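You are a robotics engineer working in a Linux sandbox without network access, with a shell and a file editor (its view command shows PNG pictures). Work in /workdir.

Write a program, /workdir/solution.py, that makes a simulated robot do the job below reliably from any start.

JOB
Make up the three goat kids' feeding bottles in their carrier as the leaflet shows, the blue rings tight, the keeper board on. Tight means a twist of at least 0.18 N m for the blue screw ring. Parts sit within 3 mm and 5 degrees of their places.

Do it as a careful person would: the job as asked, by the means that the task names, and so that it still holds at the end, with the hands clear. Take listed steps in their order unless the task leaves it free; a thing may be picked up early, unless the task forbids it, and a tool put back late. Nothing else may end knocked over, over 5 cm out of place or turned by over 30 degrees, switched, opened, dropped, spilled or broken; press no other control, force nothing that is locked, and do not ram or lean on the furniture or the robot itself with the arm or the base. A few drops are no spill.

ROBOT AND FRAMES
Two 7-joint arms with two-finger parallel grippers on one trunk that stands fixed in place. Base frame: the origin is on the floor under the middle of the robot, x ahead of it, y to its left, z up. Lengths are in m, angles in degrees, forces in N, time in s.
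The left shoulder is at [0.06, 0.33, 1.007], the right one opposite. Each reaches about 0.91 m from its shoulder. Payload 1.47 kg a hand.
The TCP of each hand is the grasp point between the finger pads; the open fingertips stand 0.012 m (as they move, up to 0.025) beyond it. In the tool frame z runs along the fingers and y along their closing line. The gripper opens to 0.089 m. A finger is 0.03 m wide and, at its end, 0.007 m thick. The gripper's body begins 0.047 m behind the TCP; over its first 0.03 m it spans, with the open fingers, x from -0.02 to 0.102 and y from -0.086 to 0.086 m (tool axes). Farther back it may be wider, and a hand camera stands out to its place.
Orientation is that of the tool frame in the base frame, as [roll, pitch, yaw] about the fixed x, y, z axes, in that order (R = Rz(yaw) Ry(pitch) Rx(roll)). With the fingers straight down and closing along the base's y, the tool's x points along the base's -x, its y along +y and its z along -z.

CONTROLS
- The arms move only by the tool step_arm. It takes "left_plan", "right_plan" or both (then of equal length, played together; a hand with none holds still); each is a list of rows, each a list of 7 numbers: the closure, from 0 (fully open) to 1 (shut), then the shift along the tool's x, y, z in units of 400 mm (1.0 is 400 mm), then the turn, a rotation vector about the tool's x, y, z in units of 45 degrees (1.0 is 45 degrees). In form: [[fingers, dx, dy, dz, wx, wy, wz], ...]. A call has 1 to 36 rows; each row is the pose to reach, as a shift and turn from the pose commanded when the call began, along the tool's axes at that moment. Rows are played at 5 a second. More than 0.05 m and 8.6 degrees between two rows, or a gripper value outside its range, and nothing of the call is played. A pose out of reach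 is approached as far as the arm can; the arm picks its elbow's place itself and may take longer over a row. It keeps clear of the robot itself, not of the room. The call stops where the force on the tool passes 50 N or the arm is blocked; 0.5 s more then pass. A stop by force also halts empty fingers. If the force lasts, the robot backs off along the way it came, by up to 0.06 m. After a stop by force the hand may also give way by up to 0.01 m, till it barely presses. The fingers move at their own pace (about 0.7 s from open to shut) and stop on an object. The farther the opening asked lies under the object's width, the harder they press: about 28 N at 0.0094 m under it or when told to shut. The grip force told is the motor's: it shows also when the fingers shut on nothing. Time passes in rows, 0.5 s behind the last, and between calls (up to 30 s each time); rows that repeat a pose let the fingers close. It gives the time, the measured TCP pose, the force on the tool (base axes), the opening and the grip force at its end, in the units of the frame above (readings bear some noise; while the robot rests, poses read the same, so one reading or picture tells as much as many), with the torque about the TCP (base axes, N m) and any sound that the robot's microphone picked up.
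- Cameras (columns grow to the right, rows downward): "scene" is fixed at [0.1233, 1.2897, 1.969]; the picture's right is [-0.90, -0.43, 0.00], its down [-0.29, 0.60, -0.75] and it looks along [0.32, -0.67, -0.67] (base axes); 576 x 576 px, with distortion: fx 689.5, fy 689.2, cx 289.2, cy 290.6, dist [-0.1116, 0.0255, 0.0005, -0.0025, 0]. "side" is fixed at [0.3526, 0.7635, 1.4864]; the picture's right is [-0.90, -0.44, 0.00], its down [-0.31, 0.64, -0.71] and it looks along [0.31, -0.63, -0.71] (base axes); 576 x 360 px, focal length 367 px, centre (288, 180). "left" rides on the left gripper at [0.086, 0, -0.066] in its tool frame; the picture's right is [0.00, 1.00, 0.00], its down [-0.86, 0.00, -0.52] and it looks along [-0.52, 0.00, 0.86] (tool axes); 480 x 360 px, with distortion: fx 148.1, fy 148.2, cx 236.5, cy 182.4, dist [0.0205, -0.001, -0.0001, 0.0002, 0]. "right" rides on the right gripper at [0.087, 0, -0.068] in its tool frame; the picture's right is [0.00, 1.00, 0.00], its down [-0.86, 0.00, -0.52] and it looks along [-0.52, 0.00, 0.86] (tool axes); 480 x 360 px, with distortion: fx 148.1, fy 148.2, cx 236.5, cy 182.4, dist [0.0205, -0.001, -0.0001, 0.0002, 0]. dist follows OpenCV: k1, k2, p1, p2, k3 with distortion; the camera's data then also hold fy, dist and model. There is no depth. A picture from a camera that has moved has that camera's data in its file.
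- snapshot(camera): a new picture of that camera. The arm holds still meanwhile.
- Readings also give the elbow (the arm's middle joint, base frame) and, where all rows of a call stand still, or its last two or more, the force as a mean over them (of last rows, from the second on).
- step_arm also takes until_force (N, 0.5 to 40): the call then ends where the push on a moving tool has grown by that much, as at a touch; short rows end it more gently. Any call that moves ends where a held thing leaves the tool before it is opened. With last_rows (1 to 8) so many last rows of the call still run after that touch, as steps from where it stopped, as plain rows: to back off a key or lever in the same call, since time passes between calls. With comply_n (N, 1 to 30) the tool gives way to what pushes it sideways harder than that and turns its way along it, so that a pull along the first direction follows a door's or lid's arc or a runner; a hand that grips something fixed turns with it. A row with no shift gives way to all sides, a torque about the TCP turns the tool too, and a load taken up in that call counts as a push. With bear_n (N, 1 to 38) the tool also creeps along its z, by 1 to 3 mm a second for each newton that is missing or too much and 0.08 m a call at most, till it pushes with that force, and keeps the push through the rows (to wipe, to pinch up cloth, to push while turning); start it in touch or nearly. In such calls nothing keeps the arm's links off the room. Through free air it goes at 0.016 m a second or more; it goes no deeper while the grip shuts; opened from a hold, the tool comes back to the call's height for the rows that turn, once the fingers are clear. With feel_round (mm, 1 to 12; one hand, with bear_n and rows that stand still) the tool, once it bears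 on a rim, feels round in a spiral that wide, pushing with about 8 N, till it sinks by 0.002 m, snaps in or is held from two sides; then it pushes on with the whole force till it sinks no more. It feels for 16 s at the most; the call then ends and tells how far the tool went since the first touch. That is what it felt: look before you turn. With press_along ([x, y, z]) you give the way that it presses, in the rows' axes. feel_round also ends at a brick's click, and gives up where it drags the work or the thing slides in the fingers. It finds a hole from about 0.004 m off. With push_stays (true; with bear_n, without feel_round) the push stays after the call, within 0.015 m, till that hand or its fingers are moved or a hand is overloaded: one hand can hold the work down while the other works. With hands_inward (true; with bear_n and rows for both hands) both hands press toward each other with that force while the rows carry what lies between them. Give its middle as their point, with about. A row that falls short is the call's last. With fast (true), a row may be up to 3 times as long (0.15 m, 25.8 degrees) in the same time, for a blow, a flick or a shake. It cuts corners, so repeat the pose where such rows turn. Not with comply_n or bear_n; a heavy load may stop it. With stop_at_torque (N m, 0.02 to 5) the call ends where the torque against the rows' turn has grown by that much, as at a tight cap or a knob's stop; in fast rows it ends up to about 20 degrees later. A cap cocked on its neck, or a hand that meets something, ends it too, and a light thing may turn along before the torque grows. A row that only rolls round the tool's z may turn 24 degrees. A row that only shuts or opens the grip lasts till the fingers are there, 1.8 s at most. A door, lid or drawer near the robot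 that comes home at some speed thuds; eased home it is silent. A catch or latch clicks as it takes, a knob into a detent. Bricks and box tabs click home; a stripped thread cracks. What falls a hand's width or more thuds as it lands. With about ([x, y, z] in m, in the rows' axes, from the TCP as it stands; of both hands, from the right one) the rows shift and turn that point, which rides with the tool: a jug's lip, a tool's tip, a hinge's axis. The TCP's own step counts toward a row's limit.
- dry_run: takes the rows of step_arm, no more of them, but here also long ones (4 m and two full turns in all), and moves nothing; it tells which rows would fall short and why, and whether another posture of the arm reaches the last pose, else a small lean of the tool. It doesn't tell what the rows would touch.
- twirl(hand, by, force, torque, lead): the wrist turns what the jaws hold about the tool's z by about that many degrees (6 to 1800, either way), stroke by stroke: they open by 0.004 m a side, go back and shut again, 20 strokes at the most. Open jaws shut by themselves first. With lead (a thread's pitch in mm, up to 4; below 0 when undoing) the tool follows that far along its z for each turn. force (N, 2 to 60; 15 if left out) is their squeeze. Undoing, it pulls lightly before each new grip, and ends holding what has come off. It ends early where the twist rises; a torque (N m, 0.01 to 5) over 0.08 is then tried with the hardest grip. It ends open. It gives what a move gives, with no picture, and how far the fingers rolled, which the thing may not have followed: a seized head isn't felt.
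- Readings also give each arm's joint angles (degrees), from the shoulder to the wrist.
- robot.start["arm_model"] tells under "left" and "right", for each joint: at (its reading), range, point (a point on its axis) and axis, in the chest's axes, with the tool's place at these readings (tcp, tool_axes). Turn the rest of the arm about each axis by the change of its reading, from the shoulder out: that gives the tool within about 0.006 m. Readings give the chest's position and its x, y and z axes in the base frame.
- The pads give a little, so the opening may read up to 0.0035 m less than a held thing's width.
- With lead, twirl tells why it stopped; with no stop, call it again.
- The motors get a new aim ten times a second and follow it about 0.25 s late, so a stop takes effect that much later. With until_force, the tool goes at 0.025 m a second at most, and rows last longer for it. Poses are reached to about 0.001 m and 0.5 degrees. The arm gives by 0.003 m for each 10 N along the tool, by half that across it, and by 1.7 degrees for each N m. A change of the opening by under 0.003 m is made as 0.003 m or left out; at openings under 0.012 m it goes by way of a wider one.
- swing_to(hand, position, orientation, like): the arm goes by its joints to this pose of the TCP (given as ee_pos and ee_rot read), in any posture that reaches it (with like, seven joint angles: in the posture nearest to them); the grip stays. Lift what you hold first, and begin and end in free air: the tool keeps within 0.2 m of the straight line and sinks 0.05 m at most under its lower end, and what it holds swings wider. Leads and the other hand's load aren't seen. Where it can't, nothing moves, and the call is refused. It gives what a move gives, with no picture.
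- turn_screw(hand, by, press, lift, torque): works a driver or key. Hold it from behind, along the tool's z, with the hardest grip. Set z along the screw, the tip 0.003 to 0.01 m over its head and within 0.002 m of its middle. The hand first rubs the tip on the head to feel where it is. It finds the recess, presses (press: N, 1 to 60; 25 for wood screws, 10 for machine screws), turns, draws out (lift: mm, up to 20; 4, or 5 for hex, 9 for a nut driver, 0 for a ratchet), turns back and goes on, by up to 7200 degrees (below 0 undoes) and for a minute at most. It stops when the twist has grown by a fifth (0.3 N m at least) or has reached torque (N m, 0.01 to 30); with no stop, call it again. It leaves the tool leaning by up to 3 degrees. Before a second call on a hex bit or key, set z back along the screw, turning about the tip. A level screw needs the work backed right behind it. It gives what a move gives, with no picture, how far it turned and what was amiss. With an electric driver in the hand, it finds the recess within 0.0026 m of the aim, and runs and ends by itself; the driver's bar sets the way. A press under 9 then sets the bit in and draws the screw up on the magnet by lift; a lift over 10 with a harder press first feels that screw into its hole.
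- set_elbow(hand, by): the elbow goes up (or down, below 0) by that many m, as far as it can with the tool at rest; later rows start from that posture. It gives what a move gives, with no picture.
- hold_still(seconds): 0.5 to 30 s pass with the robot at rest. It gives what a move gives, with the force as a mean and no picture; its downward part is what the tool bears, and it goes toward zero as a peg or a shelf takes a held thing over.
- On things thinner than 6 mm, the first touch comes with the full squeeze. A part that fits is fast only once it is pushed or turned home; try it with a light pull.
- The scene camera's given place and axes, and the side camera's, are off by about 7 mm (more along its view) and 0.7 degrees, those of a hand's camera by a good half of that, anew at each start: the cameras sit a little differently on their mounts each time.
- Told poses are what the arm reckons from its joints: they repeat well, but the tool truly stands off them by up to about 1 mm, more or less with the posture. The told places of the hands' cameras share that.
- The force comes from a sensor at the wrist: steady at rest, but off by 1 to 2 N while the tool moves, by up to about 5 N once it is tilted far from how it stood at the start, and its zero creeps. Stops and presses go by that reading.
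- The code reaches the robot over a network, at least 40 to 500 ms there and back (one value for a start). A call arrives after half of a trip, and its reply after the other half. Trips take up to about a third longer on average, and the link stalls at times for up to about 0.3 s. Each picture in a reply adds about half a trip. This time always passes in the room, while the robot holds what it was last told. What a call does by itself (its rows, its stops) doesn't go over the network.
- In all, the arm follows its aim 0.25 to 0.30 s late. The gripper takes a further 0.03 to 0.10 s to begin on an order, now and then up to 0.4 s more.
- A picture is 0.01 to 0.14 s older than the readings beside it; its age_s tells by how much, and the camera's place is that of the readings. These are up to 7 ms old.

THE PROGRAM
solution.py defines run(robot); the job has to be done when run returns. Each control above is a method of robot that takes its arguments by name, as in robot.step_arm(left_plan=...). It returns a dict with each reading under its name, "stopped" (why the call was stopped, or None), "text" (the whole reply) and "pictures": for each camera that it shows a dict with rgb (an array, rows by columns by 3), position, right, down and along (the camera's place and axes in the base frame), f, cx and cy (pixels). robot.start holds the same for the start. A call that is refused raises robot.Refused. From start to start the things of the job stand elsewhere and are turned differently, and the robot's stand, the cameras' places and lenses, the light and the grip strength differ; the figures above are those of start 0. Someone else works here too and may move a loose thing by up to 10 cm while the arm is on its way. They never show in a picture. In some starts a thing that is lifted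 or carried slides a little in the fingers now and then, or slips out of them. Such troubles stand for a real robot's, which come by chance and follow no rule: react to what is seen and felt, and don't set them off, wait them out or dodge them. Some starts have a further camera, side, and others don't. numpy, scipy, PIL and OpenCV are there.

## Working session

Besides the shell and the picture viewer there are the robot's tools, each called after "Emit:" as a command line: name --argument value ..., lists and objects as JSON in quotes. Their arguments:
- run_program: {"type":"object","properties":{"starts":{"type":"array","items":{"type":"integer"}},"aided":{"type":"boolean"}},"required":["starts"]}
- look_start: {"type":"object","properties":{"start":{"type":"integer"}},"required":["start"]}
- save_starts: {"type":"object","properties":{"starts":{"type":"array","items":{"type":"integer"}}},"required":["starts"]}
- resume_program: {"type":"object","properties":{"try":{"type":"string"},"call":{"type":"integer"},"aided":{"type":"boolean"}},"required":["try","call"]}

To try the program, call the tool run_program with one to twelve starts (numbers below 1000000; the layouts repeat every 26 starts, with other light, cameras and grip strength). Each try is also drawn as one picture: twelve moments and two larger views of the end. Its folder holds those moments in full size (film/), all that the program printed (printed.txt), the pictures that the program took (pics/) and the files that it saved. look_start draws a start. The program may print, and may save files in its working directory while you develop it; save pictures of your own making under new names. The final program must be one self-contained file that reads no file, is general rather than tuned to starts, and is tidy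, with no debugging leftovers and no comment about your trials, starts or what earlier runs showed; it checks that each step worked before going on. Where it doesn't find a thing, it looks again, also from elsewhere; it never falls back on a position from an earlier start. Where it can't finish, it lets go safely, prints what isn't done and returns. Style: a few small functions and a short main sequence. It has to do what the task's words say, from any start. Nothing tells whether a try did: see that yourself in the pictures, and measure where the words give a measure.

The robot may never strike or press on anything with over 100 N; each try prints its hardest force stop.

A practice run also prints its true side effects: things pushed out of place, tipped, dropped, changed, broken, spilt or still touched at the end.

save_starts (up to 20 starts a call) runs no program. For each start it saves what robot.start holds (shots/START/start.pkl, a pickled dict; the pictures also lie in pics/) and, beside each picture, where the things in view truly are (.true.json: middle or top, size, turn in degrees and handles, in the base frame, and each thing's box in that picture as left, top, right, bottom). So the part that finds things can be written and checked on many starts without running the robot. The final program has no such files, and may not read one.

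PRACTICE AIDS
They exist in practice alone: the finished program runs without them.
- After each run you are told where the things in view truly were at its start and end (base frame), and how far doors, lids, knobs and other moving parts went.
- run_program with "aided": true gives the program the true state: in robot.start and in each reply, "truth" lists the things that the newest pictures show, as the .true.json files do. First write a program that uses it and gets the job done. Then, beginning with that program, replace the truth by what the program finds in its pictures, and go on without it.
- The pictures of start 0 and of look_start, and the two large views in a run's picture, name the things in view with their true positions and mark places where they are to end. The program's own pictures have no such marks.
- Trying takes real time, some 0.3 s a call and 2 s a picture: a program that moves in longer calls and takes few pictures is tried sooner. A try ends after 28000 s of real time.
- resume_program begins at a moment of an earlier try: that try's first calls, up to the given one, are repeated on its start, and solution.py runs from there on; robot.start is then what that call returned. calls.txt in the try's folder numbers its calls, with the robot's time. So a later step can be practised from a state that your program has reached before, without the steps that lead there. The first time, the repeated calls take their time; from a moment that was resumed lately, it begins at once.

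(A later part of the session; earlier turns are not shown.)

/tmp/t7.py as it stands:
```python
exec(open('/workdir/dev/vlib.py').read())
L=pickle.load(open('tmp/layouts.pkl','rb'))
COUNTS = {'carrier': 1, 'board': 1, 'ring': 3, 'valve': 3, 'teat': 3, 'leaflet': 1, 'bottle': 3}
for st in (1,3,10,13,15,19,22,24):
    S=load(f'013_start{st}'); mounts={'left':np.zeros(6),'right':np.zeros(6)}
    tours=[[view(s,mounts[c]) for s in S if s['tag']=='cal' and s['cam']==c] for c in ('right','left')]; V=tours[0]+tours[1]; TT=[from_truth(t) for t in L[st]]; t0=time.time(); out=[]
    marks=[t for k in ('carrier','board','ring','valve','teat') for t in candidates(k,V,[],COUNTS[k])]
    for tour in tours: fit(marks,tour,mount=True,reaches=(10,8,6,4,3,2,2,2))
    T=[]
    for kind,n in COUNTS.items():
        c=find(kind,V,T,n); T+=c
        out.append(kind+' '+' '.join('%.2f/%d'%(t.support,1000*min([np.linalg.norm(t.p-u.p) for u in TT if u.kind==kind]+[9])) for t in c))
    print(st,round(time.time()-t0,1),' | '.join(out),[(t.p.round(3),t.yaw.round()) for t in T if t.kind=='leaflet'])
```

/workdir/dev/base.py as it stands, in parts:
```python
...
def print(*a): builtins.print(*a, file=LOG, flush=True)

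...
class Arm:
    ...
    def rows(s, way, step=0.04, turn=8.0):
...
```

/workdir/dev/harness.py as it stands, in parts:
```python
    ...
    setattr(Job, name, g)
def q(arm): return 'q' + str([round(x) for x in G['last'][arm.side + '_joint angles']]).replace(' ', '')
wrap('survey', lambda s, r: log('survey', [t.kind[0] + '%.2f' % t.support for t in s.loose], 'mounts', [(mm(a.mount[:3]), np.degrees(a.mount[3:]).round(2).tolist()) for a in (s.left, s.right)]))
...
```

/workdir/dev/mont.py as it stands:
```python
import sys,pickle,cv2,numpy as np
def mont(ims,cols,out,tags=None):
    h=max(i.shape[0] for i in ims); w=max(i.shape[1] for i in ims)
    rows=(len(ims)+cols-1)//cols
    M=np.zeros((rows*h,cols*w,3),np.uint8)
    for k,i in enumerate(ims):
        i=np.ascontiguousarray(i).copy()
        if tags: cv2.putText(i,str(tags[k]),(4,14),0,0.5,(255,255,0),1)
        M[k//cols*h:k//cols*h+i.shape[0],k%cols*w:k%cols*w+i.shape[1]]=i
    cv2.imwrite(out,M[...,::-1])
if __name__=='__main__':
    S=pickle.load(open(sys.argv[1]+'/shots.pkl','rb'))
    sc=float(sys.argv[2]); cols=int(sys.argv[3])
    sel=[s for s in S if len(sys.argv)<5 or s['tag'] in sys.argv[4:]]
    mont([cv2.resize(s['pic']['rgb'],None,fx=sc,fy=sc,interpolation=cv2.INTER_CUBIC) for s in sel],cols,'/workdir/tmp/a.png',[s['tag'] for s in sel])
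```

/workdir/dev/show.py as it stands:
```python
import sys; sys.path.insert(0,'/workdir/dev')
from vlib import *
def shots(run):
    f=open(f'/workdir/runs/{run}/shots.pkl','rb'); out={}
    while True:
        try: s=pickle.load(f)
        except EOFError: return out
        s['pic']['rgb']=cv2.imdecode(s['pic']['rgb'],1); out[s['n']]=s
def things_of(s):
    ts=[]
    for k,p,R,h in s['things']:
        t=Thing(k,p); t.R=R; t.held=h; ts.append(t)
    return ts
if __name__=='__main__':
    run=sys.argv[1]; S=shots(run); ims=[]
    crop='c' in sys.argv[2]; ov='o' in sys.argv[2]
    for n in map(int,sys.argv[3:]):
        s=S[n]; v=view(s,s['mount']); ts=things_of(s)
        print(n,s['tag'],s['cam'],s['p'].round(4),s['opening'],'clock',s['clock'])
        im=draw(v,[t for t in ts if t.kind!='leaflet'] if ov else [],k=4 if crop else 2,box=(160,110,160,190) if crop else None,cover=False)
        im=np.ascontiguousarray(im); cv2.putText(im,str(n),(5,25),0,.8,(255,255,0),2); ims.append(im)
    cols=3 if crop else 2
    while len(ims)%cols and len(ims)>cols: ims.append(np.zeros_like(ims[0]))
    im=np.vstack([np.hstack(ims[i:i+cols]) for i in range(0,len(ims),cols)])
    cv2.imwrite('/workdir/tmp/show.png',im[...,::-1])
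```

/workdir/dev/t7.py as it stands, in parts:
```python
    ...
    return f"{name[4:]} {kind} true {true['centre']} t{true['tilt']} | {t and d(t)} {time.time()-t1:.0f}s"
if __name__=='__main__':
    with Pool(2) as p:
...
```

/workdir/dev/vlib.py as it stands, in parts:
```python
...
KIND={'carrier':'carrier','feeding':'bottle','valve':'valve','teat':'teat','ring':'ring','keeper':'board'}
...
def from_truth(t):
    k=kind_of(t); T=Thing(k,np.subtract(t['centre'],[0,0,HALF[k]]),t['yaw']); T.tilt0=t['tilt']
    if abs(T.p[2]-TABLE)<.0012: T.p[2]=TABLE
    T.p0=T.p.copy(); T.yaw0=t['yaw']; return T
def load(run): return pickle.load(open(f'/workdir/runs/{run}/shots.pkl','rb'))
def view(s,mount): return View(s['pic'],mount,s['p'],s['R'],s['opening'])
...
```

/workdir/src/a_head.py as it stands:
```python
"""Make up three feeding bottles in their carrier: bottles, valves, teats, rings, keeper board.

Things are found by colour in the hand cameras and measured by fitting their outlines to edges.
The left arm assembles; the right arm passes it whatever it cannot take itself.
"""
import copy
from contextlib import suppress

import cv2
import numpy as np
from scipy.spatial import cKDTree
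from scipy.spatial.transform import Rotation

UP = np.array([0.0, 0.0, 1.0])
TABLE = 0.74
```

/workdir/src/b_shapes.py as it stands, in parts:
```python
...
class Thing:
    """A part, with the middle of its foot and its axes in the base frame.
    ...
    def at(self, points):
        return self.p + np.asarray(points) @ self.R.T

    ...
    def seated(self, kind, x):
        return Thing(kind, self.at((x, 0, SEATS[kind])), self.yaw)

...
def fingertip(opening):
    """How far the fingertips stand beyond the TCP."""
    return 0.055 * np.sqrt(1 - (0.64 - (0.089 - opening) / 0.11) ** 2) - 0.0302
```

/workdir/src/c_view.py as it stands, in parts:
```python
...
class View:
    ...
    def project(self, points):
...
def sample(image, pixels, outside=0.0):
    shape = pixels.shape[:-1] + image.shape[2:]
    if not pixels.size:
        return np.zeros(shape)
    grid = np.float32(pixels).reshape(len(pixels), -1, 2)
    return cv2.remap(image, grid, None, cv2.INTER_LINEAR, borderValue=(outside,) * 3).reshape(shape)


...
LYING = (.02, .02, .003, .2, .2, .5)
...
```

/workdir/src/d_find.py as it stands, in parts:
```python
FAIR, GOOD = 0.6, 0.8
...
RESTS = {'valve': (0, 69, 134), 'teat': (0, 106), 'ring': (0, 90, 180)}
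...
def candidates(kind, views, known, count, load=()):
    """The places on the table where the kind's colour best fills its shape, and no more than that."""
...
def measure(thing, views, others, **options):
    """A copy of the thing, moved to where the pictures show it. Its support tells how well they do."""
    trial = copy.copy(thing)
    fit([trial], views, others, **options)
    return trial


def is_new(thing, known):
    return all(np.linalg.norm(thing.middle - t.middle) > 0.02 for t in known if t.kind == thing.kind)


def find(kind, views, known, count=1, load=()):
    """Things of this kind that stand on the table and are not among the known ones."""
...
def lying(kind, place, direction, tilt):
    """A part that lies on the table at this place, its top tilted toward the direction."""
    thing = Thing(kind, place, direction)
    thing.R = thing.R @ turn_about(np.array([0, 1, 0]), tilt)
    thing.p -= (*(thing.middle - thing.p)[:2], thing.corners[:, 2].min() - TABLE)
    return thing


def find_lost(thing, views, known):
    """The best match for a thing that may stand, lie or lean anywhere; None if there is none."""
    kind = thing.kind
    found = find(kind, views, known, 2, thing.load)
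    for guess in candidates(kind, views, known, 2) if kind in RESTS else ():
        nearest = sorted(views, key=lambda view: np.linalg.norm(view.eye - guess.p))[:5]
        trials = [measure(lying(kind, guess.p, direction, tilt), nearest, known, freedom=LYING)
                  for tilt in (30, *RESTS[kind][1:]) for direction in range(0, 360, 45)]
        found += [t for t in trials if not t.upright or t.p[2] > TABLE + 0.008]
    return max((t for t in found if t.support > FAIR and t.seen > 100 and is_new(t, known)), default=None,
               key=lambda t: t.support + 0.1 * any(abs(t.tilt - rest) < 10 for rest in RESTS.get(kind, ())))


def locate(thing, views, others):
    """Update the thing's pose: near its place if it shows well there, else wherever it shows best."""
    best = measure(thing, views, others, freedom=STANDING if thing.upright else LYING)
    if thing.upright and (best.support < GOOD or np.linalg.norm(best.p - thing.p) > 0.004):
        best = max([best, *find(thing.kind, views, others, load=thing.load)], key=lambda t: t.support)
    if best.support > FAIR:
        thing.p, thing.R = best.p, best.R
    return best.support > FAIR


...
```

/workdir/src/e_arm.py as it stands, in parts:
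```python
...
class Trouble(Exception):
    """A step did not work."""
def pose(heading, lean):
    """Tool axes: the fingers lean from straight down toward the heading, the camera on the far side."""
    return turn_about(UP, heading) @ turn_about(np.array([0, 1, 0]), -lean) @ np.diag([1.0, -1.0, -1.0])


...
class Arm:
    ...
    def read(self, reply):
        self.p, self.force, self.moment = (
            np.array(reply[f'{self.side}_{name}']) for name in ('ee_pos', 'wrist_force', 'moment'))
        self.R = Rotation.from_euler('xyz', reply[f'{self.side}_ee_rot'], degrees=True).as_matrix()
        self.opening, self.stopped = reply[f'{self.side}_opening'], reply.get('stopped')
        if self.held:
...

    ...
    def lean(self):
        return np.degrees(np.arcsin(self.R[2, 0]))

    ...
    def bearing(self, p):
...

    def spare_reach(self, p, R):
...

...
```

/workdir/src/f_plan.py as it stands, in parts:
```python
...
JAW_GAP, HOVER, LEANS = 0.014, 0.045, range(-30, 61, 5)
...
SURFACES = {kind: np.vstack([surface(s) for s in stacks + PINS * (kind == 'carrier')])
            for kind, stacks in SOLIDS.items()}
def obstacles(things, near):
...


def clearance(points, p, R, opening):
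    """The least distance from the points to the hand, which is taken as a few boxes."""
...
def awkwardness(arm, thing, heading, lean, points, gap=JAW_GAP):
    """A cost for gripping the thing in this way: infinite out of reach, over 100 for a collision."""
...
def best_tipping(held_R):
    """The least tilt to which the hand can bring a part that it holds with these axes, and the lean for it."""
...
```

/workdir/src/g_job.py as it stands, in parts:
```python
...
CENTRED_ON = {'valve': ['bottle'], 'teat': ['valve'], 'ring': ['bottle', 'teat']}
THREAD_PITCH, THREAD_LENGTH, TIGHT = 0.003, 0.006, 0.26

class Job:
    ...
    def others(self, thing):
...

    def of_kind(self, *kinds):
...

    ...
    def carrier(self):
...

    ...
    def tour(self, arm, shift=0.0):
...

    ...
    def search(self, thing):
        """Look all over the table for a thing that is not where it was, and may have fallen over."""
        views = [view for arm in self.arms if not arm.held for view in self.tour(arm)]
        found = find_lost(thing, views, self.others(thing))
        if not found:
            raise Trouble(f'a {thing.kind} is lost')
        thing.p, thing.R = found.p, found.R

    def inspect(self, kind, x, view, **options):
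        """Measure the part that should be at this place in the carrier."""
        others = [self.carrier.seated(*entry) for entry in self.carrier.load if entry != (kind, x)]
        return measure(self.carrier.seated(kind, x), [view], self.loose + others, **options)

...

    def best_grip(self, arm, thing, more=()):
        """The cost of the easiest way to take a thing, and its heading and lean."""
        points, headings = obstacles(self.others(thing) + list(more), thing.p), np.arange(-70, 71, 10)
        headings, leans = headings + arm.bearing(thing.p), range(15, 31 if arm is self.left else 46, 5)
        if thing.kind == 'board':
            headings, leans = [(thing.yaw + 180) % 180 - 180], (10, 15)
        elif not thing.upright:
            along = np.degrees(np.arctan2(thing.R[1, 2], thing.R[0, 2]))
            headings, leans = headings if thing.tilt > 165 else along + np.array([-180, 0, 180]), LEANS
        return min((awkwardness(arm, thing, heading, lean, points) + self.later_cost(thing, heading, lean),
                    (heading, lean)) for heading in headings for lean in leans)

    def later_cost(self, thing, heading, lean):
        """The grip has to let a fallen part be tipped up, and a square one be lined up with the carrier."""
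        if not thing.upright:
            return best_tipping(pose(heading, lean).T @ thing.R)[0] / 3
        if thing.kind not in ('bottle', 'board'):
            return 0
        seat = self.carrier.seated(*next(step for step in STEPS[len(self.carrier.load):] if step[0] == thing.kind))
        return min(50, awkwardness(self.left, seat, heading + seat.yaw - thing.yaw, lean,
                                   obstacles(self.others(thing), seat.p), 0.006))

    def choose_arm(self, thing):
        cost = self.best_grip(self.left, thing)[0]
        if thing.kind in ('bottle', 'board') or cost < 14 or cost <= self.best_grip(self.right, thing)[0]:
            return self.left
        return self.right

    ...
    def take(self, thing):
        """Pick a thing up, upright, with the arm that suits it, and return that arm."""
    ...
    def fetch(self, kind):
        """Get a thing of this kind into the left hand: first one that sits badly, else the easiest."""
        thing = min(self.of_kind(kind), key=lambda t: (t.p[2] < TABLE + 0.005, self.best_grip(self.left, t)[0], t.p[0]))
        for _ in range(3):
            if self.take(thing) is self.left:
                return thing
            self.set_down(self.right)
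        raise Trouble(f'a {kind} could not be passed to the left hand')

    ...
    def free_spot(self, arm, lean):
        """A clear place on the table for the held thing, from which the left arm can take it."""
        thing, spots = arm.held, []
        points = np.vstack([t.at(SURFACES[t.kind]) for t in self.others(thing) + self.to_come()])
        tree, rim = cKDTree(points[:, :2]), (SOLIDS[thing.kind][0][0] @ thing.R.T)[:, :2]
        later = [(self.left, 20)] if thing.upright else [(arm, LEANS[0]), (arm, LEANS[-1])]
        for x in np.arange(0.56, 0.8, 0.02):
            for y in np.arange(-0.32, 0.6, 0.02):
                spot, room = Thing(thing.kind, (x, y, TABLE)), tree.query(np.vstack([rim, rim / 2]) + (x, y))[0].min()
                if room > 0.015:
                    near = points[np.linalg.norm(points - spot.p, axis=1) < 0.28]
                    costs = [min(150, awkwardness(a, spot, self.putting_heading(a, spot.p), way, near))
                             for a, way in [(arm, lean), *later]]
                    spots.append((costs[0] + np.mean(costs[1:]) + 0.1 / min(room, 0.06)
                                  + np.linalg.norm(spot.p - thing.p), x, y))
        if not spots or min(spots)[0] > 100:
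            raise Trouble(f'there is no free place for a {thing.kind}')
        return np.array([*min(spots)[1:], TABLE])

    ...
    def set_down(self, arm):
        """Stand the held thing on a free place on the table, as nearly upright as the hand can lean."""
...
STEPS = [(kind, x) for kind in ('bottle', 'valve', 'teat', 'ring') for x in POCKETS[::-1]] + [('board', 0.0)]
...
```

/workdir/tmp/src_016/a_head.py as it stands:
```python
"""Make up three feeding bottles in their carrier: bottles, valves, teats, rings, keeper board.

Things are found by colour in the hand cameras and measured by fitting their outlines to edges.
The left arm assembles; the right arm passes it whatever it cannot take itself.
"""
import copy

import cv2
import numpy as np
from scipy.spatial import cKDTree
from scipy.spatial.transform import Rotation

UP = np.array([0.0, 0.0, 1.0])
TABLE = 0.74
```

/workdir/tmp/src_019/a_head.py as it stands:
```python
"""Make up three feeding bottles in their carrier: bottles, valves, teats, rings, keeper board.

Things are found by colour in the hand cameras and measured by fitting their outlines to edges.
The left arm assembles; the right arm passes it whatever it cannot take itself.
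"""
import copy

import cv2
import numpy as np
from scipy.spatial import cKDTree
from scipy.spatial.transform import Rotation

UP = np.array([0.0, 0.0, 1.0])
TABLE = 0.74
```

View /workdir/tmp/show.png

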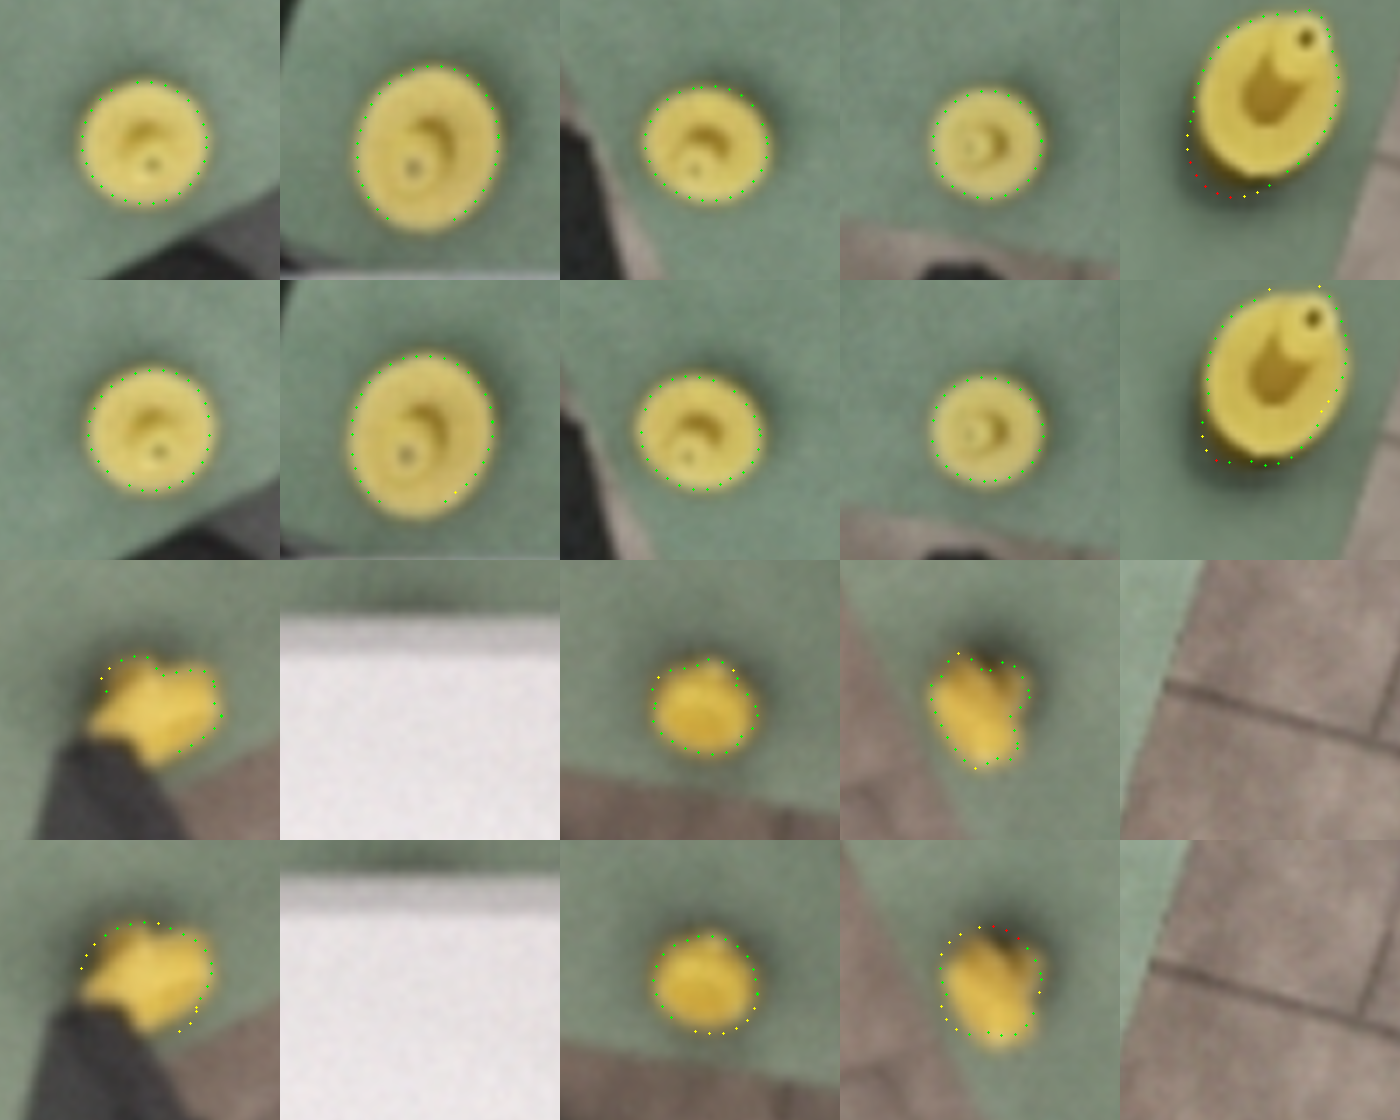

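```bash
cd /workdir && for f in runs/01[4-9]*/log.txt runs/02[0-6]*/log.txt; do grep -H -E "DROP" $f | sed -E "s/'name.*'centre'/c/; s/'size[^]]*\], //; s/'foot_top.*//; s/runs.//; s/.log.txt//" | cut -c1-150; done; python3 - <<'E'
import sys; sys.path.insert(0,'/workdir/dev')
from show import *
S=shots('026_start44')
for n,s in S.items():
    if 50<s['clock']<100: print(n,s['tag'][-20:],s['p'].round(3),[(u['centre'],u['yaw'],u['tilt']) for u in s['truth'] if 'feeding' in u['name']])
E
```

```text
019_start10: 274.7    DROP left [0.6268, 0.0203, 0.9465] 0.0 valve {c: [0.642, -0.07, 0.751], 'yaw': -78.0, 'tilt': 0, 
019_start2:  84.9    DROP left [0.7379, 0.4677, 0.8887] 0.0 bottle {c: [0.735, 0.469, 0.799], 'yaw': -94.0, 'tilt': 0, 
019_start8: 226.6    DROP left [0.6358, 0.0481, 0.9469] 0.0 valve {c: [0.677, -0.045, 0.757], 'yaw': -161.0, 'tilt': 37, 
023_start13: 174.2    DROP left [0.5318, -0.0096, 0.9314] 0.0695 valve {c: [0.603, -0.048, 0.751], 'yaw': -87.0, 'tilt': 0, 
023_start13: 272.0    DROP left [0.6074, -0.1194, 0.9302] 0.0695 teat {c: [0.665, -0.061, 0.764], 'yaw': -101.0, 'tilt': 0, 
023_start13: 526.2    DROP left [0.5698, -0.0038, 0.9302] 0.0695 ring {c: [0.845, -0.029, 0.751], 'yaw': -9.0, 'tilt': 0, 
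023_start17: 152.7    DROP left [0.5409, -0.0003, 0.9294] 0.07 valve {c: [0.594, -0.063, 0.751], 'yaw': -128.0, 'tilt': 0, 
023_start17: 242.8    DROP left [0.621, -0.1091, 0.9299] 0.07 teat {c: [0.732, -0.16, 0.764], 'yaw': -107.0, 'tilt': 0, 
023_start17: 377.0    DROP left [0.6203, -0.0418, 0.9299] 0.07 ring None
023_start18: 163.1    DROP left [0.6413, -0.0234, 0.9294] 0.0698 valve {c: [0.66, -0.025, 0.752], 'yaw': -148.0, 'tilt': 134, 
023_start18: 262.5    DROP left [0.6077, -0.0893, 0.9302] 0.0694 teat {c: [0.678, -0.133, 0.764], 'yaw': -97.0, 'tilt': 0, 
023_start18: 410.9    DROP left [0.6458, -0.1002, 0.9296] 0.0706 ring {c: [0.627, -0.157, 0.751], 'yaw': 171.0, 'tilt': 180, 
023_start20: 192.9    DROP left [0.6332, -0.065, 0.9305] 0.0696 valve {c: [0.585, -0.041, 0.752], 'yaw': 167.0, 'tilt': 4, 
023_start20: 380.6    DROP left [0.6394, -0.0287, 0.9307] 0.0705 teat {c: [0.666, -0.15, 0.764], 'yaw': -102.0, 'tilt': 0, 
023_start20: 529.5    DROP left [0.6071, -0.1086, 0.9314] 0.0696 ring {c: [0.725, -0.064, 0.751], 'yaw': -170.0, 'tilt': 180, 
023_start21: 163.4    DROP left [0.52, 0.0038, 0.9299] 0.0694 valve {c: [0.648, -0.11, 0.751], 'yaw': -101.0, 'tilt': 0, 
023_start21: 260.2    DROP left [0.5583, -0.025, 0.9299] 0.0704 teat {c: [0.67, -0.012, 0.766], 'yaw': -33.0, 'tilt': 6, 
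023_start21: 364.9    DROP left [0.6193, -0.0949, 0.9304] 0.0694 ring {c: [0.599, -0.032, 0.762], 'yaw': 18.0, 'tilt': 90, 
023_start22: 176.1    DROP left [0.6007, -0.0661, 0.9292] 0.0696 valve {c: [0.585, -0.05, 0.751], 'yaw': -106.0, 'tilt': 0, 
023_start22: 282.5    DROP left [0.6508, -0.0944, 0.9304] 0.0696 teat {c: [0.666, -0.132, 0.764], 'yaw': -75.0, 'tilt': 0, 
023_start22: 484.5    DROP left [0.5659, -0.0261, 0.9295] 0.0703 ring {c: [0.566, 0.111, 0.763], 'yaw': 75.0, 'tilt': 180, 
025_start18: 258.9    DROP left [0.6005, -0.0398, 0.8356] 0.0 teat {c: [0.63, -0.08, 0.764], 'yaw': -131.0, 'tilt': 0, 
025_start18: 622.6    DROP left [0.571, 0.1675, 0.7847] 0.0277 board {c: [0.571, 0.167, 0.746], 'yaw': -80.0, 'tilt': 0, 
025_start21: 401.5    DROP right [0.5436, -0.1466, 0.8198] 0.0 teat {c: [0.559, -0.123, 0.751], 'yaw': -86.0, 'tilt': 106, 
026_start44:  57.0    DROP left [0.6331, 0.1335, 1.0236] 0.0 bottle {c: [0.713, 0.391, 0.799], 'yaw': -75.0, 'tilt': 0, 
026_start44: 256.5    DROP left [0.6389, -0.2278, 0.9472] 0.0 valve {c: [0.533, -0.265, 0.752], 'yaw': -86.0, 'tilt': 134, 
026_start47: 204.4    DROP left [0.5529, -0.0763, 0.9464] 0.0 valve {c: [0.535, -0.163, 0.751], 'yaw': -105.0, 'tilt': 0, 
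026_start49: 100.4    DROP left [0.6926, 0.4095, 0.8891] 0.0 bottle {c: [0.693, 0.414, 0.799], 'yaw': -87.0, 'tilt': 0, 
11 rt/fetch/try_to_take [0.561 0.377 0.869] [([0.562, 0.378, 0.799], -98.0, 0), ([0.641, 0.533, 0.799], -71.0, 0), ([0.713, 0.391, 0.799], -75.0, 0)]
12 ty_hands/search/tour [0.66  0.171 0.95 ] [([0.624, 0.206, 0.799], -85.0, 0), ([0.641, 0.533, 0.799], -71.0, 0), ([0.713, 0.391, 0.799], -75.0, 0)]
13 ty_hands/search/tour [0.62 0.2  0.95] [([0.624, 0.206, 0.799], -85.0, 0), ([0.641, 0.533, 0.799], -71.0, 0), ([0.713, 0.391, 0.799], -75.0, 0)]
14 ty_hands/search/tour [0.62  0.16  0.949] [([0.624, 0.206, 0.799], -85.0, 0), ([0.641, 0.533, 0.799], -71.0, 0), ([0.713, 0.391, 0.799], -75.0, 0)]
15 ty_hands/search/tour [0.619 0.219 0.951] [([0.624, 0.206, 0.799], -85.0, 0), ([0.641, 0.533, 0.799], -71.0, 0), ([0.713, 0.391, 0.799], -75.0, 0)]
16 ty_hands/search/tour [0.62  0.42  0.979] [([0.624, 0.206, 0.799], -85.0, 0), ([0.641, 0.533, 0.799], -71.0, 0), ([0.713, 0.391, 0.799], -75.0, 0)]
17 ty_hands/search/tour [ 0.64  -0.199  0.919] [([0.624, 0.206, 0.799], -85.0, 0), ([0.641, 0.533, 0.799], -71.0, 0), ([0.713, 0.391, 0.799], -75.0, 0)]
18 ty_hands/search/tour [ 0.64  -0.121  0.92 ] [([0.624, 0.206, 0.799], -85.0, 0), ([0.641, 0.533, 0.799], -71.0, 0), ([0.713, 0.391, 0.799], -75.0, 0)]
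19 ty_hands/search/tour [ 0.62 -0.16  0.92] [([0.624, 0.206, 0.799], -85.0, 0), ([0.641, 0.533, 0.799], -71.0, 0), ([0.713, 0.391, 0.799], -75.0, 0)]
20 ty_hands/search/tour [ 0.55 -0.3   0.98] [([0.624, 0.206, 0.799], -85.0, 0), ([0.641, 0.533, 0.799], -71.0, 0), ([0.713, 0.391, 0.799], -75.0, 0)]
21 rt/fetch/try_to_take [0.622 0.206 0.914] [([0.624, 0.206, 0.799], -85.0, 0), ([0.641, 0.533, 0.799], -71.0, 0), ([0.713, 0.391, 0.799], -75.0, 0)]
```

```bash
cd /workdir && python3 - <<'E'
s=open('src/d_find.py').read()
old=s[s.index("def find_lost"):s.index("def locate")]
new='''def find_lost(thing, views, known):
    """The best match for a thing that may stand, lie or lean anywhere; None if there is none."""
    kind, found = thing.kind, []
    if kind not in RESTS:
        return next(iter(find(kind, views, known, load=thing.load)), None)
    for guess in candidates(kind, views, known, 2):
        nearest = sorted(views, key=lambda view: np.linalg.norm(view.eye - guess.p))[:5]
        trials = [measure(lying(kind, guess.p, direction, tilt), nearest, known, freedom=LYING)
                  for tilt in (30, *RESTS[kind][1:]) for direction in range(0, 360, 45)]
        found += [measure(guess, nearest, known), *(t for t in trials if not t.upright or t.p[2] > TABLE + 0.008)]
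    return max((t for t in found if t.support > FAIR and t.seen > 50 and is_new(t, known)), default=None,
               key=lambda t: t.support + 0.1 * any(abs(t.tilt - rest) < 8 for rest in RESTS[kind]))


'''
s=s.replace(old,new); open('src/d_find.py','w').write(s)
E
python3 dev/t7.py 025 026 | cut -c1-120 | grep -v teat; cat dev/t6.py
```

```text
start17 valve true [0.575, -0.209, 0.751] t0 | t0 s1.00/120 e1 5s
025_start17 ring no truth
start18 valve true [0.595, -0.268, 0.751] t0 | t0 s1.00/118 e1 5s
025_start18 ring no truth
start18 ring true [0.589, 0.4, 0.762] t90 | t94 s0.74/232 e2 d10 5s
start18 ring true [0.855, -0.214, 0.751] t0 | t0 s0.96/261 e1 5s
start21 valve true [0.614, -0.293, 0.751] t0 | t0 s0.98/123 e1 5s
start21 ring true [0.666, 0.376, 0.751] t180 | t179 s0.87/220 e2 5s
start22 valve true [0.567, -0.107, 0.751] t0 | t0 s0.95/133 e1 5s
start22 ring true [0.73, -0.074, 0.751] t0 | t0 s0.93/368 e1 5s
start44 bottle true [0.718, 0.147, 0.807] t0 | t0 s0.97/604 e112 1s
start44 valve true [0.533, -0.265, 0.752] t134 | t132 s0.97/72 e2 d-11 5s
start44 valve true [0.555, -0.261, 0.752] t133 | t126 s0.99/99 e2 d178 5s
start44 valve true [0.576, -0.258, 0.751] t0 | t0 s1.00/109 e1 5s
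start44 valve true [0.525, -0.265, 0.751] t0 | t0 s0.99/66 e1 5s
start44 valve true [0.517, -0.264, 0.751] t0 | t0 s1.00/58 e1 5s
start47 valve true [0.535, -0.163, 0.751] t0 | t0 s0.94/148 e1 6s
start49 bottle true [0.693, 0.414, 0.799] t0 | t0 s0.93/537 e1 1s
start49 ring true [0.777, -0.161, 0.751] t0 | t6 s0.74/270 e9 6s
import sys; sys.path.insert(0,'/workdir/dev')
from vlib import *
exec(open('/workdir/src/g_job.py').read())
class Rb: start={f'{s}_{k}':v for s in('left','right') for k,v in dict(ee_pos=[0,0,1],wrist_force=[0,0,0],moment=[0,0,0],ee_rot=[180,0,0],opening=.089,**{'joint angles':[0]*7}).items()}
L=pickle.load(open('/workdir/tmp/layouts.pkl','rb'))
for n,tr in sorted(L.items()):
    j=Job(Rb()); j.loose=[from_truth(t) for t in tr if any(k in t['name'] for k in KIND) and 'leaflet' not in t['name']]
    b=j.of_kind('board')[0]; c=j.carrier
    gap=cKDTree(c.at(SURFACES['carrier'])[:,:2]).query(b.at(SURFACES['board'])[:,:2])[0].min()
    loc=(b.p-c.p)@c.R
    print(n,'board',b.p[:2].round(3),'yaw %.0f'%b.yaw,'carrier',c.p[:2].round(3),'%.0f'%c.yaw,'gap %.0f'%(gap*1e3),'local',(loc[:2]*1e3).round(),'now %.0f later %.0f'%(j.best_grip(j.left,b)[0],j.best_grip(j.left,b,j.to_come())[0]))
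```

```bash
cd /workdir && cat > dev/t17.py <<'E'
# how often can a part that was moved by up to 10 cm not be gripped?
import sys; sys.path.insert(0,'/workdir/dev')
from vlib import *
import multiprocessing as mp
exec(open('/workdir/src/g_job.py').read())
class Rb: start={f'{s}_{k}':v for s in('left','right') for k,v in dict(ee_pos=[0,0,1],wrist_force=[0,0,0],moment=[0,0,0],ee_rot=[180,0,0],opening=.089,**{'joint angles':[0]*7}).items()}
L=pickle.load(open('/workdir/tmp/layouts.pkl','rb'))
def job_of(n,stage):
    tr=L[n]; j=Job(Rb()); j.loose=[from_truth(t) for t in tr if any(k in t['name'] for k in KIND) and 'leaflet' not in t['name']]
    j.loose+=[Thing('leaflet',[*t['centre'][:2],TABLE],t['yaw']) for t in tr if 'leaflet' in t['name']][:1]
    order=['bottle','valve','teat','ring','board']; done=order[:order.index(stage)]
    j.loose=[t for t in j.loose if t.kind not in done]; j.carrier.load=[s for s in STEPS if s[0] in done]; return j
def wide(j,arm,t):
    pts=obstacles(j.others(t),t.p)
    return min((awkwardness(arm,t,h,l,pts),(round(h),l)) for h in arm.bearing(t.p)+np.arange(-100,101,10) for l in range(-20,61,10))
def one(n):
    rng=np.random.default_rng(n); out=[]
    for kind in ('bottle','valve','teat','ring'):
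        for rep in range(6):
            j=job_of(n,kind); t=j.of_kind(kind)[rep%3]
            if kind=='bottle' and rep>2: j.carrier.load=STEPS[:2]; j.loose=[u for u in j.loose if u.kind!='bottle' or u is t]
            tree=cKDTree(np.vstack([u.at(SURFACES[u.kind]) for u in j.others(t)]))
            p0=t.p.copy()
            while True:
                a=rng.uniform(0,6.28); t.p=p0+rng.uniform(.04,.1)*np.array([np.cos(a),np.sin(a),0])
                if t.p[0]>.53 and tree.query(t.at(SURFACES[kind]))[0].min()>.008: break
            arms=[j.left] if kind=='bottle' else j.arms
            c=min(j.best_grip(a,t)[0] for a in arms)
            out.append((n,kind,t.p[:2].round(3),c,min(wide(j,a,t) for a in arms) if c>100 else None))
    return out
if __name__=='__main__':
    print(sum(any('leaflet' in t['name'] for t in tr) for tr in L.values()),'with leaflet')
    with mp.Pool(2) as p: R=[r for o in p.map(one,sorted(L)) for r in o]
    for kind in ('bottle','valve','teat','ring'):
        rs=[r for r in R if r[1]==kind]; print(kind,len(rs),'blocked',sum(r[3]>100 for r in rs),'still',sum(r[3]>100 and r[4][0]>100 for r in rs))
    for r in R:
        if r[3]>100: print(r[0],r[1],r[2],'%.0f'%r[3],'%.0f'%r[4][0],r[4][1],end=' | ')
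E
time python3 dev/t17.py
```

```text
0 with leaflet
bottle 156 blocked 0 still 0
valve 156 blocked 0 still 0
teat 156 blocked 0 still 0
ring 156 blocked 18 still 14
0 ring [0.855 0.027] 130 126 (-21, 40) | 0 ring [0.806 0.038] 123 124 (-21, 30) | 3 ring [ 0.916 -0.029] inf inf (-123, -20) | 3 ring [ 0.878 -0.05 ] 128 128 (19, 50) | 4 ring [ 0.92  -0.075] inf 131 (7, 60) | 5 ring [ 0.928 -0.106] inf 22 (24, 60) | 5 ring [ 0.957 -0.181] inf inf (-130, -20) | 6 ring [ 0.771 -0.028] 122 122 (23, 20) | 6 ring [ 0.919 -0.058] inf inf (-124, -20) | 7 ring [0.888 0.003] inf 133 (-22, 60) | 11 ring [ 0.928 -0.139] inf 13 (12, 60) | 12 ring [ 0.947 -0.174] inf inf (-130, -20) | 14 ring [ 0.963 -0.012] inf inf (-121, -20) | 14 ring [ 0.922 -0.022] inf inf (-122, -20) | 18 ring [ 0.93  -0.173] inf 12 (0, 60) | 22 ring [0.905 0.006] inf inf (-121, -20) | 24 ring [0.889 0.002] inf 15 (22, 60) | 24 ring [0.878 0.065] inf 128 (-18, 50) | 
real	0m28.315s
user	0m46.973s
sys	0m6.273s
```

```bash
cd /workdir && grep -H "MOVED.*target" runs/*/log.txt | sed -E 's/runs.//; s/.log.txt: *[0-9.]+ +MOVED #[0-9]+ target//; s/ e\[.*//' | awk '!s[$0]++' | cut -c1-90 | paste - -; grep -l -c "END" runs/01[4-9]*/log.txt runs/02[3-6]*/log.txt | wc -l; python3 - <<'E'
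import sys; sys.path.insert(0,'/workdir/dev')
from show import *
L=pickle.load(open('/workdir/tmp/layouts.pkl','rb')); import os
for run in sorted(glob.glob('/workdir/runs/0[12]*')):
    if not os.path.exists(run+'/shots.pkl') or run.split('/')[-1][:3] not in ('016','019','026','023','025'): continue
    n=int(run.split('start')[-1])%26
    if any('leaflet' in t['name'] for t in L[n]): continue
    lf=[u for s in shots(run.split('/')[-1]).values() for u in s['truth'] if 'leaflet' in u['name']]
    if lf: L[n]=list(L[n])+lf[:1]
pickle.dump(L,open('/workdir/tmp/layouts.pkl','wb'))
print([(n,[(t['centre'][:2],t['yaw']) for t in tr if 'leaflet' in t['name']]) for n,tr in sorted(L.items())])
E
```

```text
019_start10 [ 0.642 -0.07 ] by [14.0 -89.7] valve	019_start13 [ 0.628 -0.07 ] by [-52.3 70.5] ring
019_start13 [ 0.622 -0.061] by [-6.1 8.4] ring	023_start22 [ 0.555 -0.11 ] by [-29.6 -57.5] valve
025_start17 [0.674 0.397] by [0.1 -1.0] ring no-truth	025_start21 [0.664 0.374] by [-3.1 -0.9] ring
025_start22 [ 0.679 -0.021] by [27.7 51.7] teat	025_start22 [0.697 0.014] by [18.5 35.4] teat
026_start37 [ 0.777 -0.1  ] by [56.2 -19.9] ring	026_start44 [0.774 0.016] by [13.1 97.9] ring
026_start47 [ 0.545 -0.098] by [-31.3 67.4] valve	
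42
[(0, [([0.928, 0.216], -94.0)]), (1, [([1.03, 0.15], -97.0)]), (2, [([0.974, 0.211], -72.0)]), (3, [([0.92, 0.254], -83.0)]), (4, [([0.986, 0.155], -102.0)]), (5, [([1.032, 0.239], -99.0)]), (6, [([0.961, 0.201], -88.0)]), (7, [([0.997, 0.105], -90.0)]), (8, [([0.962, 0.194], -97.0)]), (9, []), (10, [([1.063, 0.133], -104.0)]), (11, [([1.002, 0.228], -111.0)]), (12, [([0.976, 0.187], -106.0)]), (13, [([0.903, 0.284], -91.0)]), (14, [([1.046, 0.24], -74.0)]), (15, [([1.001, 0.19], -108.0)]), (16, [([0.954, 0.141], -87.0)]), (17, [([1.022, 0.261], -96.0)]), (18, [([0.978, 0.191], -104.0)]), (19, [([0.977, 0.212], -100.0)]), (20, [([1.027, 0.034], -81.0)]), (21, [([0.911, 0.269], -82.0)]), (22, [([1.034, 0.059], -97.0)]), (23, [([0.921, 0.289], -100.0)]), (24, [([1.036, 0.24], -76.0)]), (25, [([1.049, 0.217], -70.0)])]
```

```bash
cd /workdir && cat > dev/t18.py <<'E'
# map of where a ring can be gripped with the bottles in the carrier
import sys; sys.path.insert(0,'/workdir/dev')
from t17 import *
def one(n):
    j=job_of(n,'ring'); t=j.of_kind('ring')[0]; j.loose=[u for u in j.loose if u.kind!='ring' or u is t]
    tree=cKDTree(np.vstack([u.at(SURFACES[u.kind]) for u in j.others(t)])); rows=[]
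    for x in np.arange(.96,.65,-.02):
        row='%.2f '%x
        for y in np.arange(.12,-.13,-.015):
            t.p=np.array([x,y,TABLE])
            if tree.query(t.at(SURFACES['ring']))[0].min()<.006 or any(abs((t.p-u.p)@u.R[:,0])<a and abs((t.p-u.p)@u.R[:,1])<b for k,a,b in(('carrier',.14,.04),('leaflet',.21,.1)) for u in j.of_kind(k)): row+='#'; continue
            c=min(j.best_grip(a,t)[0] for a in j.arms)
            if c<100: row+='.'; continue
            w=min(wide(j,a,t) for a in j.arms)[0]
            row+='w' if w<100 else 'x' if np.isfinite(w) else '-'
        rows.append(row)
    return rows
if __name__=='__main__':
    with mp.Pool(2) as p: R=p.map(one,[18,0,22,20,7,21])
    for r in zip(*R): print('  '.join(r))
E
time python3 dev/t18.py
```

```text
0.96 ############-----  0.96 ##########-------  0.96 #################  0.96 #################  0.96 #################  0.96 ######-----------
0.94 ###########------  0.94 ##########-------  0.94 #################  0.94 #################  0.94 #################  0.94 ######-----------
0.92 ###########--wwww  0.92 ##########---wwww  0.92 #################  0.92 ##############www  0.92 #################  0.92 ######-------wwww
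0.90 ###########ww....  0.90 ##########www....  0.90 wxxxxxxx-w#######  0.90 #####xxx-wwww....  0.90 #################  0.90 #######x-wwww....
0.88 ##########w......  0.88 ##########.......  0.88 wwxxxxxxxw.......  0.88 wwwwwwwww........  0.88 #################  0.88 #######ww........
0.86 ##########.......  0.86 ##########.......  0.86 wxxxxxxxx........  0.86 ....ww...........  0.86 xxxxxw...........  0.86 #######..........
0.84 ##########.......  0.84 ##########.......  0.84 xxxxxx##x........  0.84 .................  0.84 xxxxx............  0.84 #######..........
0.82 xxxx#####........  0.82 #########........  0.82 xx#######w.......  0.82 .................  0.82 xxxxx............  0.82 ######...........
0.80 xxxxx............  0.80 #########x.......  0.80 #########x.......  0.80 .................  0.80 xxxxxxw..........  0.80 xxxxxxw..........
0.78 xxxxxxxw.........  0.78 ##########.......  0.78 ##########.......  0.78 .................  0.78 ####xxxw.........  0.78 xxxxxxxxx........
0.76 ######xxxw.......  0.76 ##########.......  0.76 ##########.......  0.76 xxxxxxx..........  0.76 ########.........  0.76 xxx######........
0.74 ##########.......  0.74 ###########......  0.74 ###########......  0.74 ########.........  0.74 #########........  0.74 ##########.......
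0.72 ##########.......  0.72 ###########......  0.72 #########........  0.72 #########........  0.72 ########.........  0.72 ##########.......
0.70 ##########.......  0.70 ###########......  0.70 ######...........  0.70 #########........  0.70 ########.........  0.70 ##########.......
0.68 ##########.......  0.68 ##########.......  0.68 ###..............  0.68 #########........  0.68 ########.........  0.68 ##########.......
0.66 #########........  0.66 .................  0.66 .................  0.66 #########........  0.66 #######..........  0.66 ##########.......
real	1m4.202s
user	1m35.246s
sys	0m25.622s
```

```bash
cd /workdir && python3 - <<'E'
s=open('src/g_job.py').read()
old=s[s.index("    def best_grip(self"):s.index("    def choose_arm")]
new='''    def best_grip(self, arm, thing, more=()):
        """The cost of the easiest way to take a thing, and its heading and lean."""
        points = obstacles(self.others(thing) + list(more), thing.p)
        headings, leans = arm.bearing(thing.p) + np.arange(-100, 101, 10), LEANS
        if thing.kind == 'board':
            headings, leans = [(thing.yaw + 180) % 180 - 180], (10, 15)
        elif 20 < thing.tilt < 165:
            headings = np.degrees(np.arctan2(thing.R[1, 2], thing.R[0, 2])) + np.array([-180, 0, 180])
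        costs = [(awkwardness(arm, thing, heading, lean, points), heading, lean) for heading in headings for lean in leans]
        return min((cost + self.later_cost(arm, thing, *way) if cost < 100 else cost, way) for cost, *way in costs)

    def later_cost(self, arm, thing, heading, lean):
        """The grip has to let a fallen part be tipped up, and a square one be lined up with the carrier."""
        if not thing.upright:
            return best_tipping(pose(heading, lean).T @ thing.R)[0] / 3
        if thing.kind != 'board' and (lean not in HANDY_LEANS[arm.side] or abs(heading - arm.bearing(thing.p)) > 75):
            return 55
        if thing.kind not in ('bottle', 'board'):
            return 0
        seat = self.carrier.seated(*next(step for step in STEPS[len(self.carrier.load):] if step[0] == thing.kind))
        return min(50, awkwardness(self.left, seat, heading + seat.yaw - thing.yaw, lean,
                                   obstacles(self.others(thing), seat.p), 0.006))

'''
s=s.replace(old,new)
s=s.replace('''            if self.take(thing) is self.left:
                return thing
            self.set_down(self.right)
''','''            arm = self.take(thing)
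            if arm is self.left and (kind == 'board' or round(arm.lean) in HANDY_LEANS['left']):
                return thing
            self.set_down(arm)
''')
s=s.replace("THREAD_PITCH, THREAD_LENGTH","HANDY_LEANS = {'left': range(13, 33), 'right': range(13, 48)}\nTHREAD_PITCH, THREAD_LENGTH")
s=s.replace('''+ 0.1 / min(room, 0.06)
                                  + np.linalg.norm(spot.p - thing.p), x, y))''','''+ 0.1 / min(room, 0.06) + 0.3 / (x - TABLE_EDGE)
                                  + np.linalg.norm(spot.p - thing.p), x, y))''')
old=s[s.index("        views = [view for arm in self.arms if not arm.held"):s.index("    def inspect")]
new='''        for shift in (0, -0.07, 0.05):
            views = [view for arm in self.arms if not arm.held for view in self.tour(arm, shift)]
            found = find_lost(thing, views, self.others(thing))
            if found:
                thing.p, thing.R = found.p, found.R
                return
        raise Trouble(f'a {thing.kind} is lost')

'''
s=s.replace(old,new)
open('src/g_job.py','w').write(s)
s=open('src/a_head.py').read(); s=s.replace("TABLE = 0.74","TABLE, TABLE_EDGE = 0.74, 0.49"); open('src/a_head.py','w').write(s)
E
time python3 dev/t17.py; python3 - <<'E'
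import sys; sys.path.insert(0,'/workdir/dev')
from show import *
# table edge
for run in ('026_start44','026_start37','026_start40','026_start47','026_start49','019_start2'):
    A=shots(run); s=A[9]; v=view(s,A[12]['mount'] if A[12]['cam']=='left' else A[20]['mount']); out=[]
    for y in (.3,.42,.6):
        xs=np.arange(.4,.56,.002); c=sample(v.rgb,v.project(np.column_stack([xs,0*xs+y,0*xs+TABLE]))); g=np.log(c[:,0]/c[:,1])<.1
        out.append(xs[g][0].round(3) if g.any() else None)
    print(run,out)
E
```

```text
25 with leaflet
bottle 156 blocked 0 still 0
valve 156 blocked 0 still 0
teat 156 blocked 0 still 0
ring 156 blocked 12 still 12
0 ring [0.874 0.042] 128 128 (-19, 50) | 3 ring [ 0.916 -0.029] inf inf (-123, -20) | 3 ring [ 0.878 -0.05 ] 128 128 (19, 50) | 4 ring [ 0.92  -0.075] 136 136 (17, 60) | 5 ring [ 0.957 -0.181] inf inf (-130, -20) | 6 ring [ 0.771 -0.028] 122 122 (23, 20) | 6 ring [ 0.919 -0.058] inf inf (-124, -20) | 12 ring [ 0.947 -0.174] inf inf (-130, -20) | 14 ring [ 0.963 -0.012] inf inf (-121, -20) | 14 ring [ 0.922 -0.022] inf inf (-122, -20) | 22 ring [ 0.816 -0.011] 124 124 (23, 30) | 24 ring [0.878 0.065] 127 128 (-18, 50) | 026_start44 [np.float64(0.502), np.float64(0.502), None]
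026_start37 [np.float64(0.5), np.float64(0.502), None]
026_start40 [np.float64(0.5), np.float64(0.502), None]
026_start47 [np.float64(0.5), np.float64(0.504), np.float64(0.536)]
026_start49 [np.float64(0.5), None, np.float64(0.56)]
019_start2 [np.float64(0.502), np.float64(0.504), None]
real	1m35.015s
user	2m49.933s
sys	0m10.538s
```

```bash
cd /workdir && sed -i 's/0.74, 0.49/0.74, 0.5/' src/a_head.py && cat > dev/t19.py <<'E'
import sys; sys.path.insert(0,'/workdir/dev')
from t17 import *
def hook(j,arm,t):
    pts=obstacles(j.others(t),t.p); best=(-1,)
    for h in arm.bearing(t.p)+np.arange(-100,101,10):
        for l in range(-10,61,10):
            R=pose(h,l); p=t.p+UP*(.019+.015*abs(R[2,0]))+np.copysign(.015,l)*R[:,0]*[1,1,0]-R[:,2]*fingertip(0)
            if arm.spare_reach(p+UP*.02,R)>.004: best=max(best,(round(clearance(pts,p,R,0),3),arm.side,round(h),l))
    return best
def one(n):
    j=job_of(n,'ring'); t=j.of_kind('ring')[0]; j.loose=[u for u in j.loose if u.kind!='ring' or u is t]
    tree=cKDTree(np.vstack([u.at(SURFACES[u.kind]) for u in j.others(t)])); rows=[]
    for x in np.arange(.94,.73,-.02):
        row='%.2f '%x
        for y in np.arange(.12,-.13,-.015):
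            t.p=np.array([x,y,TABLE])
            if tree.query(t.at(SURFACES['ring']))[0].min()<.006 or any(abs((t.p-u.p)@u.R[:,0])<a and abs((t.p-u.p)@u.R[:,1])<b for k,a,b in(('carrier',.14,.04),('leaflet',.21,.1)) for u in j.of_kind(k)): row+='#'; continue
            c=min(j.best_grip(a,t)[0] for a in j.arms)
            if c<100: row+='.'; continue
            w=max(hook(j,a,t) for a in j.arms)[0]
            row+='h' if w>.002 else 'x' if w>=0 else '-'
        rows.append(row)
    return rows
if __name__=='__main__':
    with mp.Pool(2) as p: R=p.map(one,[18,6,22,20,7,21])
    for r in zip(*R): print('  '.join(r))
E
time python3 dev/t19.py
```

```text
0.94 ###########------  0.94 ###########------  0.94 #################  0.94 #################  0.94 #################  0.94 ######-----------
0.92 ###########--....  0.92 ###########--....  0.92 #################  0.92 ##############...  0.92 #################  0.92 ######-------....
0.90 ###########......  0.90 ###########......  0.90 .xxxxxx--.#######  0.90 #####xx--........  0.90 #################  0.90 #######--........
0.88 ##########.......  0.88 ###########......  0.88 ..xxxxxxh........  0.88 .................  0.88 #################  0.88 #######..........
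0.86 ##########.......  0.86 ###########......  0.86 .hxxxxhhh........  0.86 .................  0.86 xxxxx............  0.86 #######..........
0.84 ##########.......  0.84 .....h...........  0.84 hxxxxx##h........  0.84 .................  0.84 xxxxh............  0.84 #######..........
0.82 xxxx#####........  0.82 .................  0.82 xx#######........  0.82 .................  0.82 xxxhh............  0.82 ######...........
0.80 xxxxh............  0.80 ...hhhh..........  0.80 #########h.......  0.80 .................  0.80 xxxhhh...........  0.80 hhhhhh...........
0.78 xxxxhhh..........  0.78 hhhxhhhhh........  0.78 ##########.......  0.78 .................  0.78 ####hhh..........  0.78 hhhxhhhhh........
0.76 ######hhh........  0.76 xxxxxxhhhhh......  0.76 ##########.......  0.76 hhhhhhh..........  0.76 ########.........  0.76 xxx######........
0.74 ##########.......  0.74 ############.....  0.74 ###########......  0.74 ########.........  0.74 #########........  0.74 ##########.......
real	1m44.251s
user	2m23.947s
sys	0m43.122s
```

```bash
cd /workdir; sed -i "s/^def q(arm)/def q(arm)/" dev/harness.py; cp -r src tmp/src_028; dev/mk h
```

```text
1157 solution.py
```

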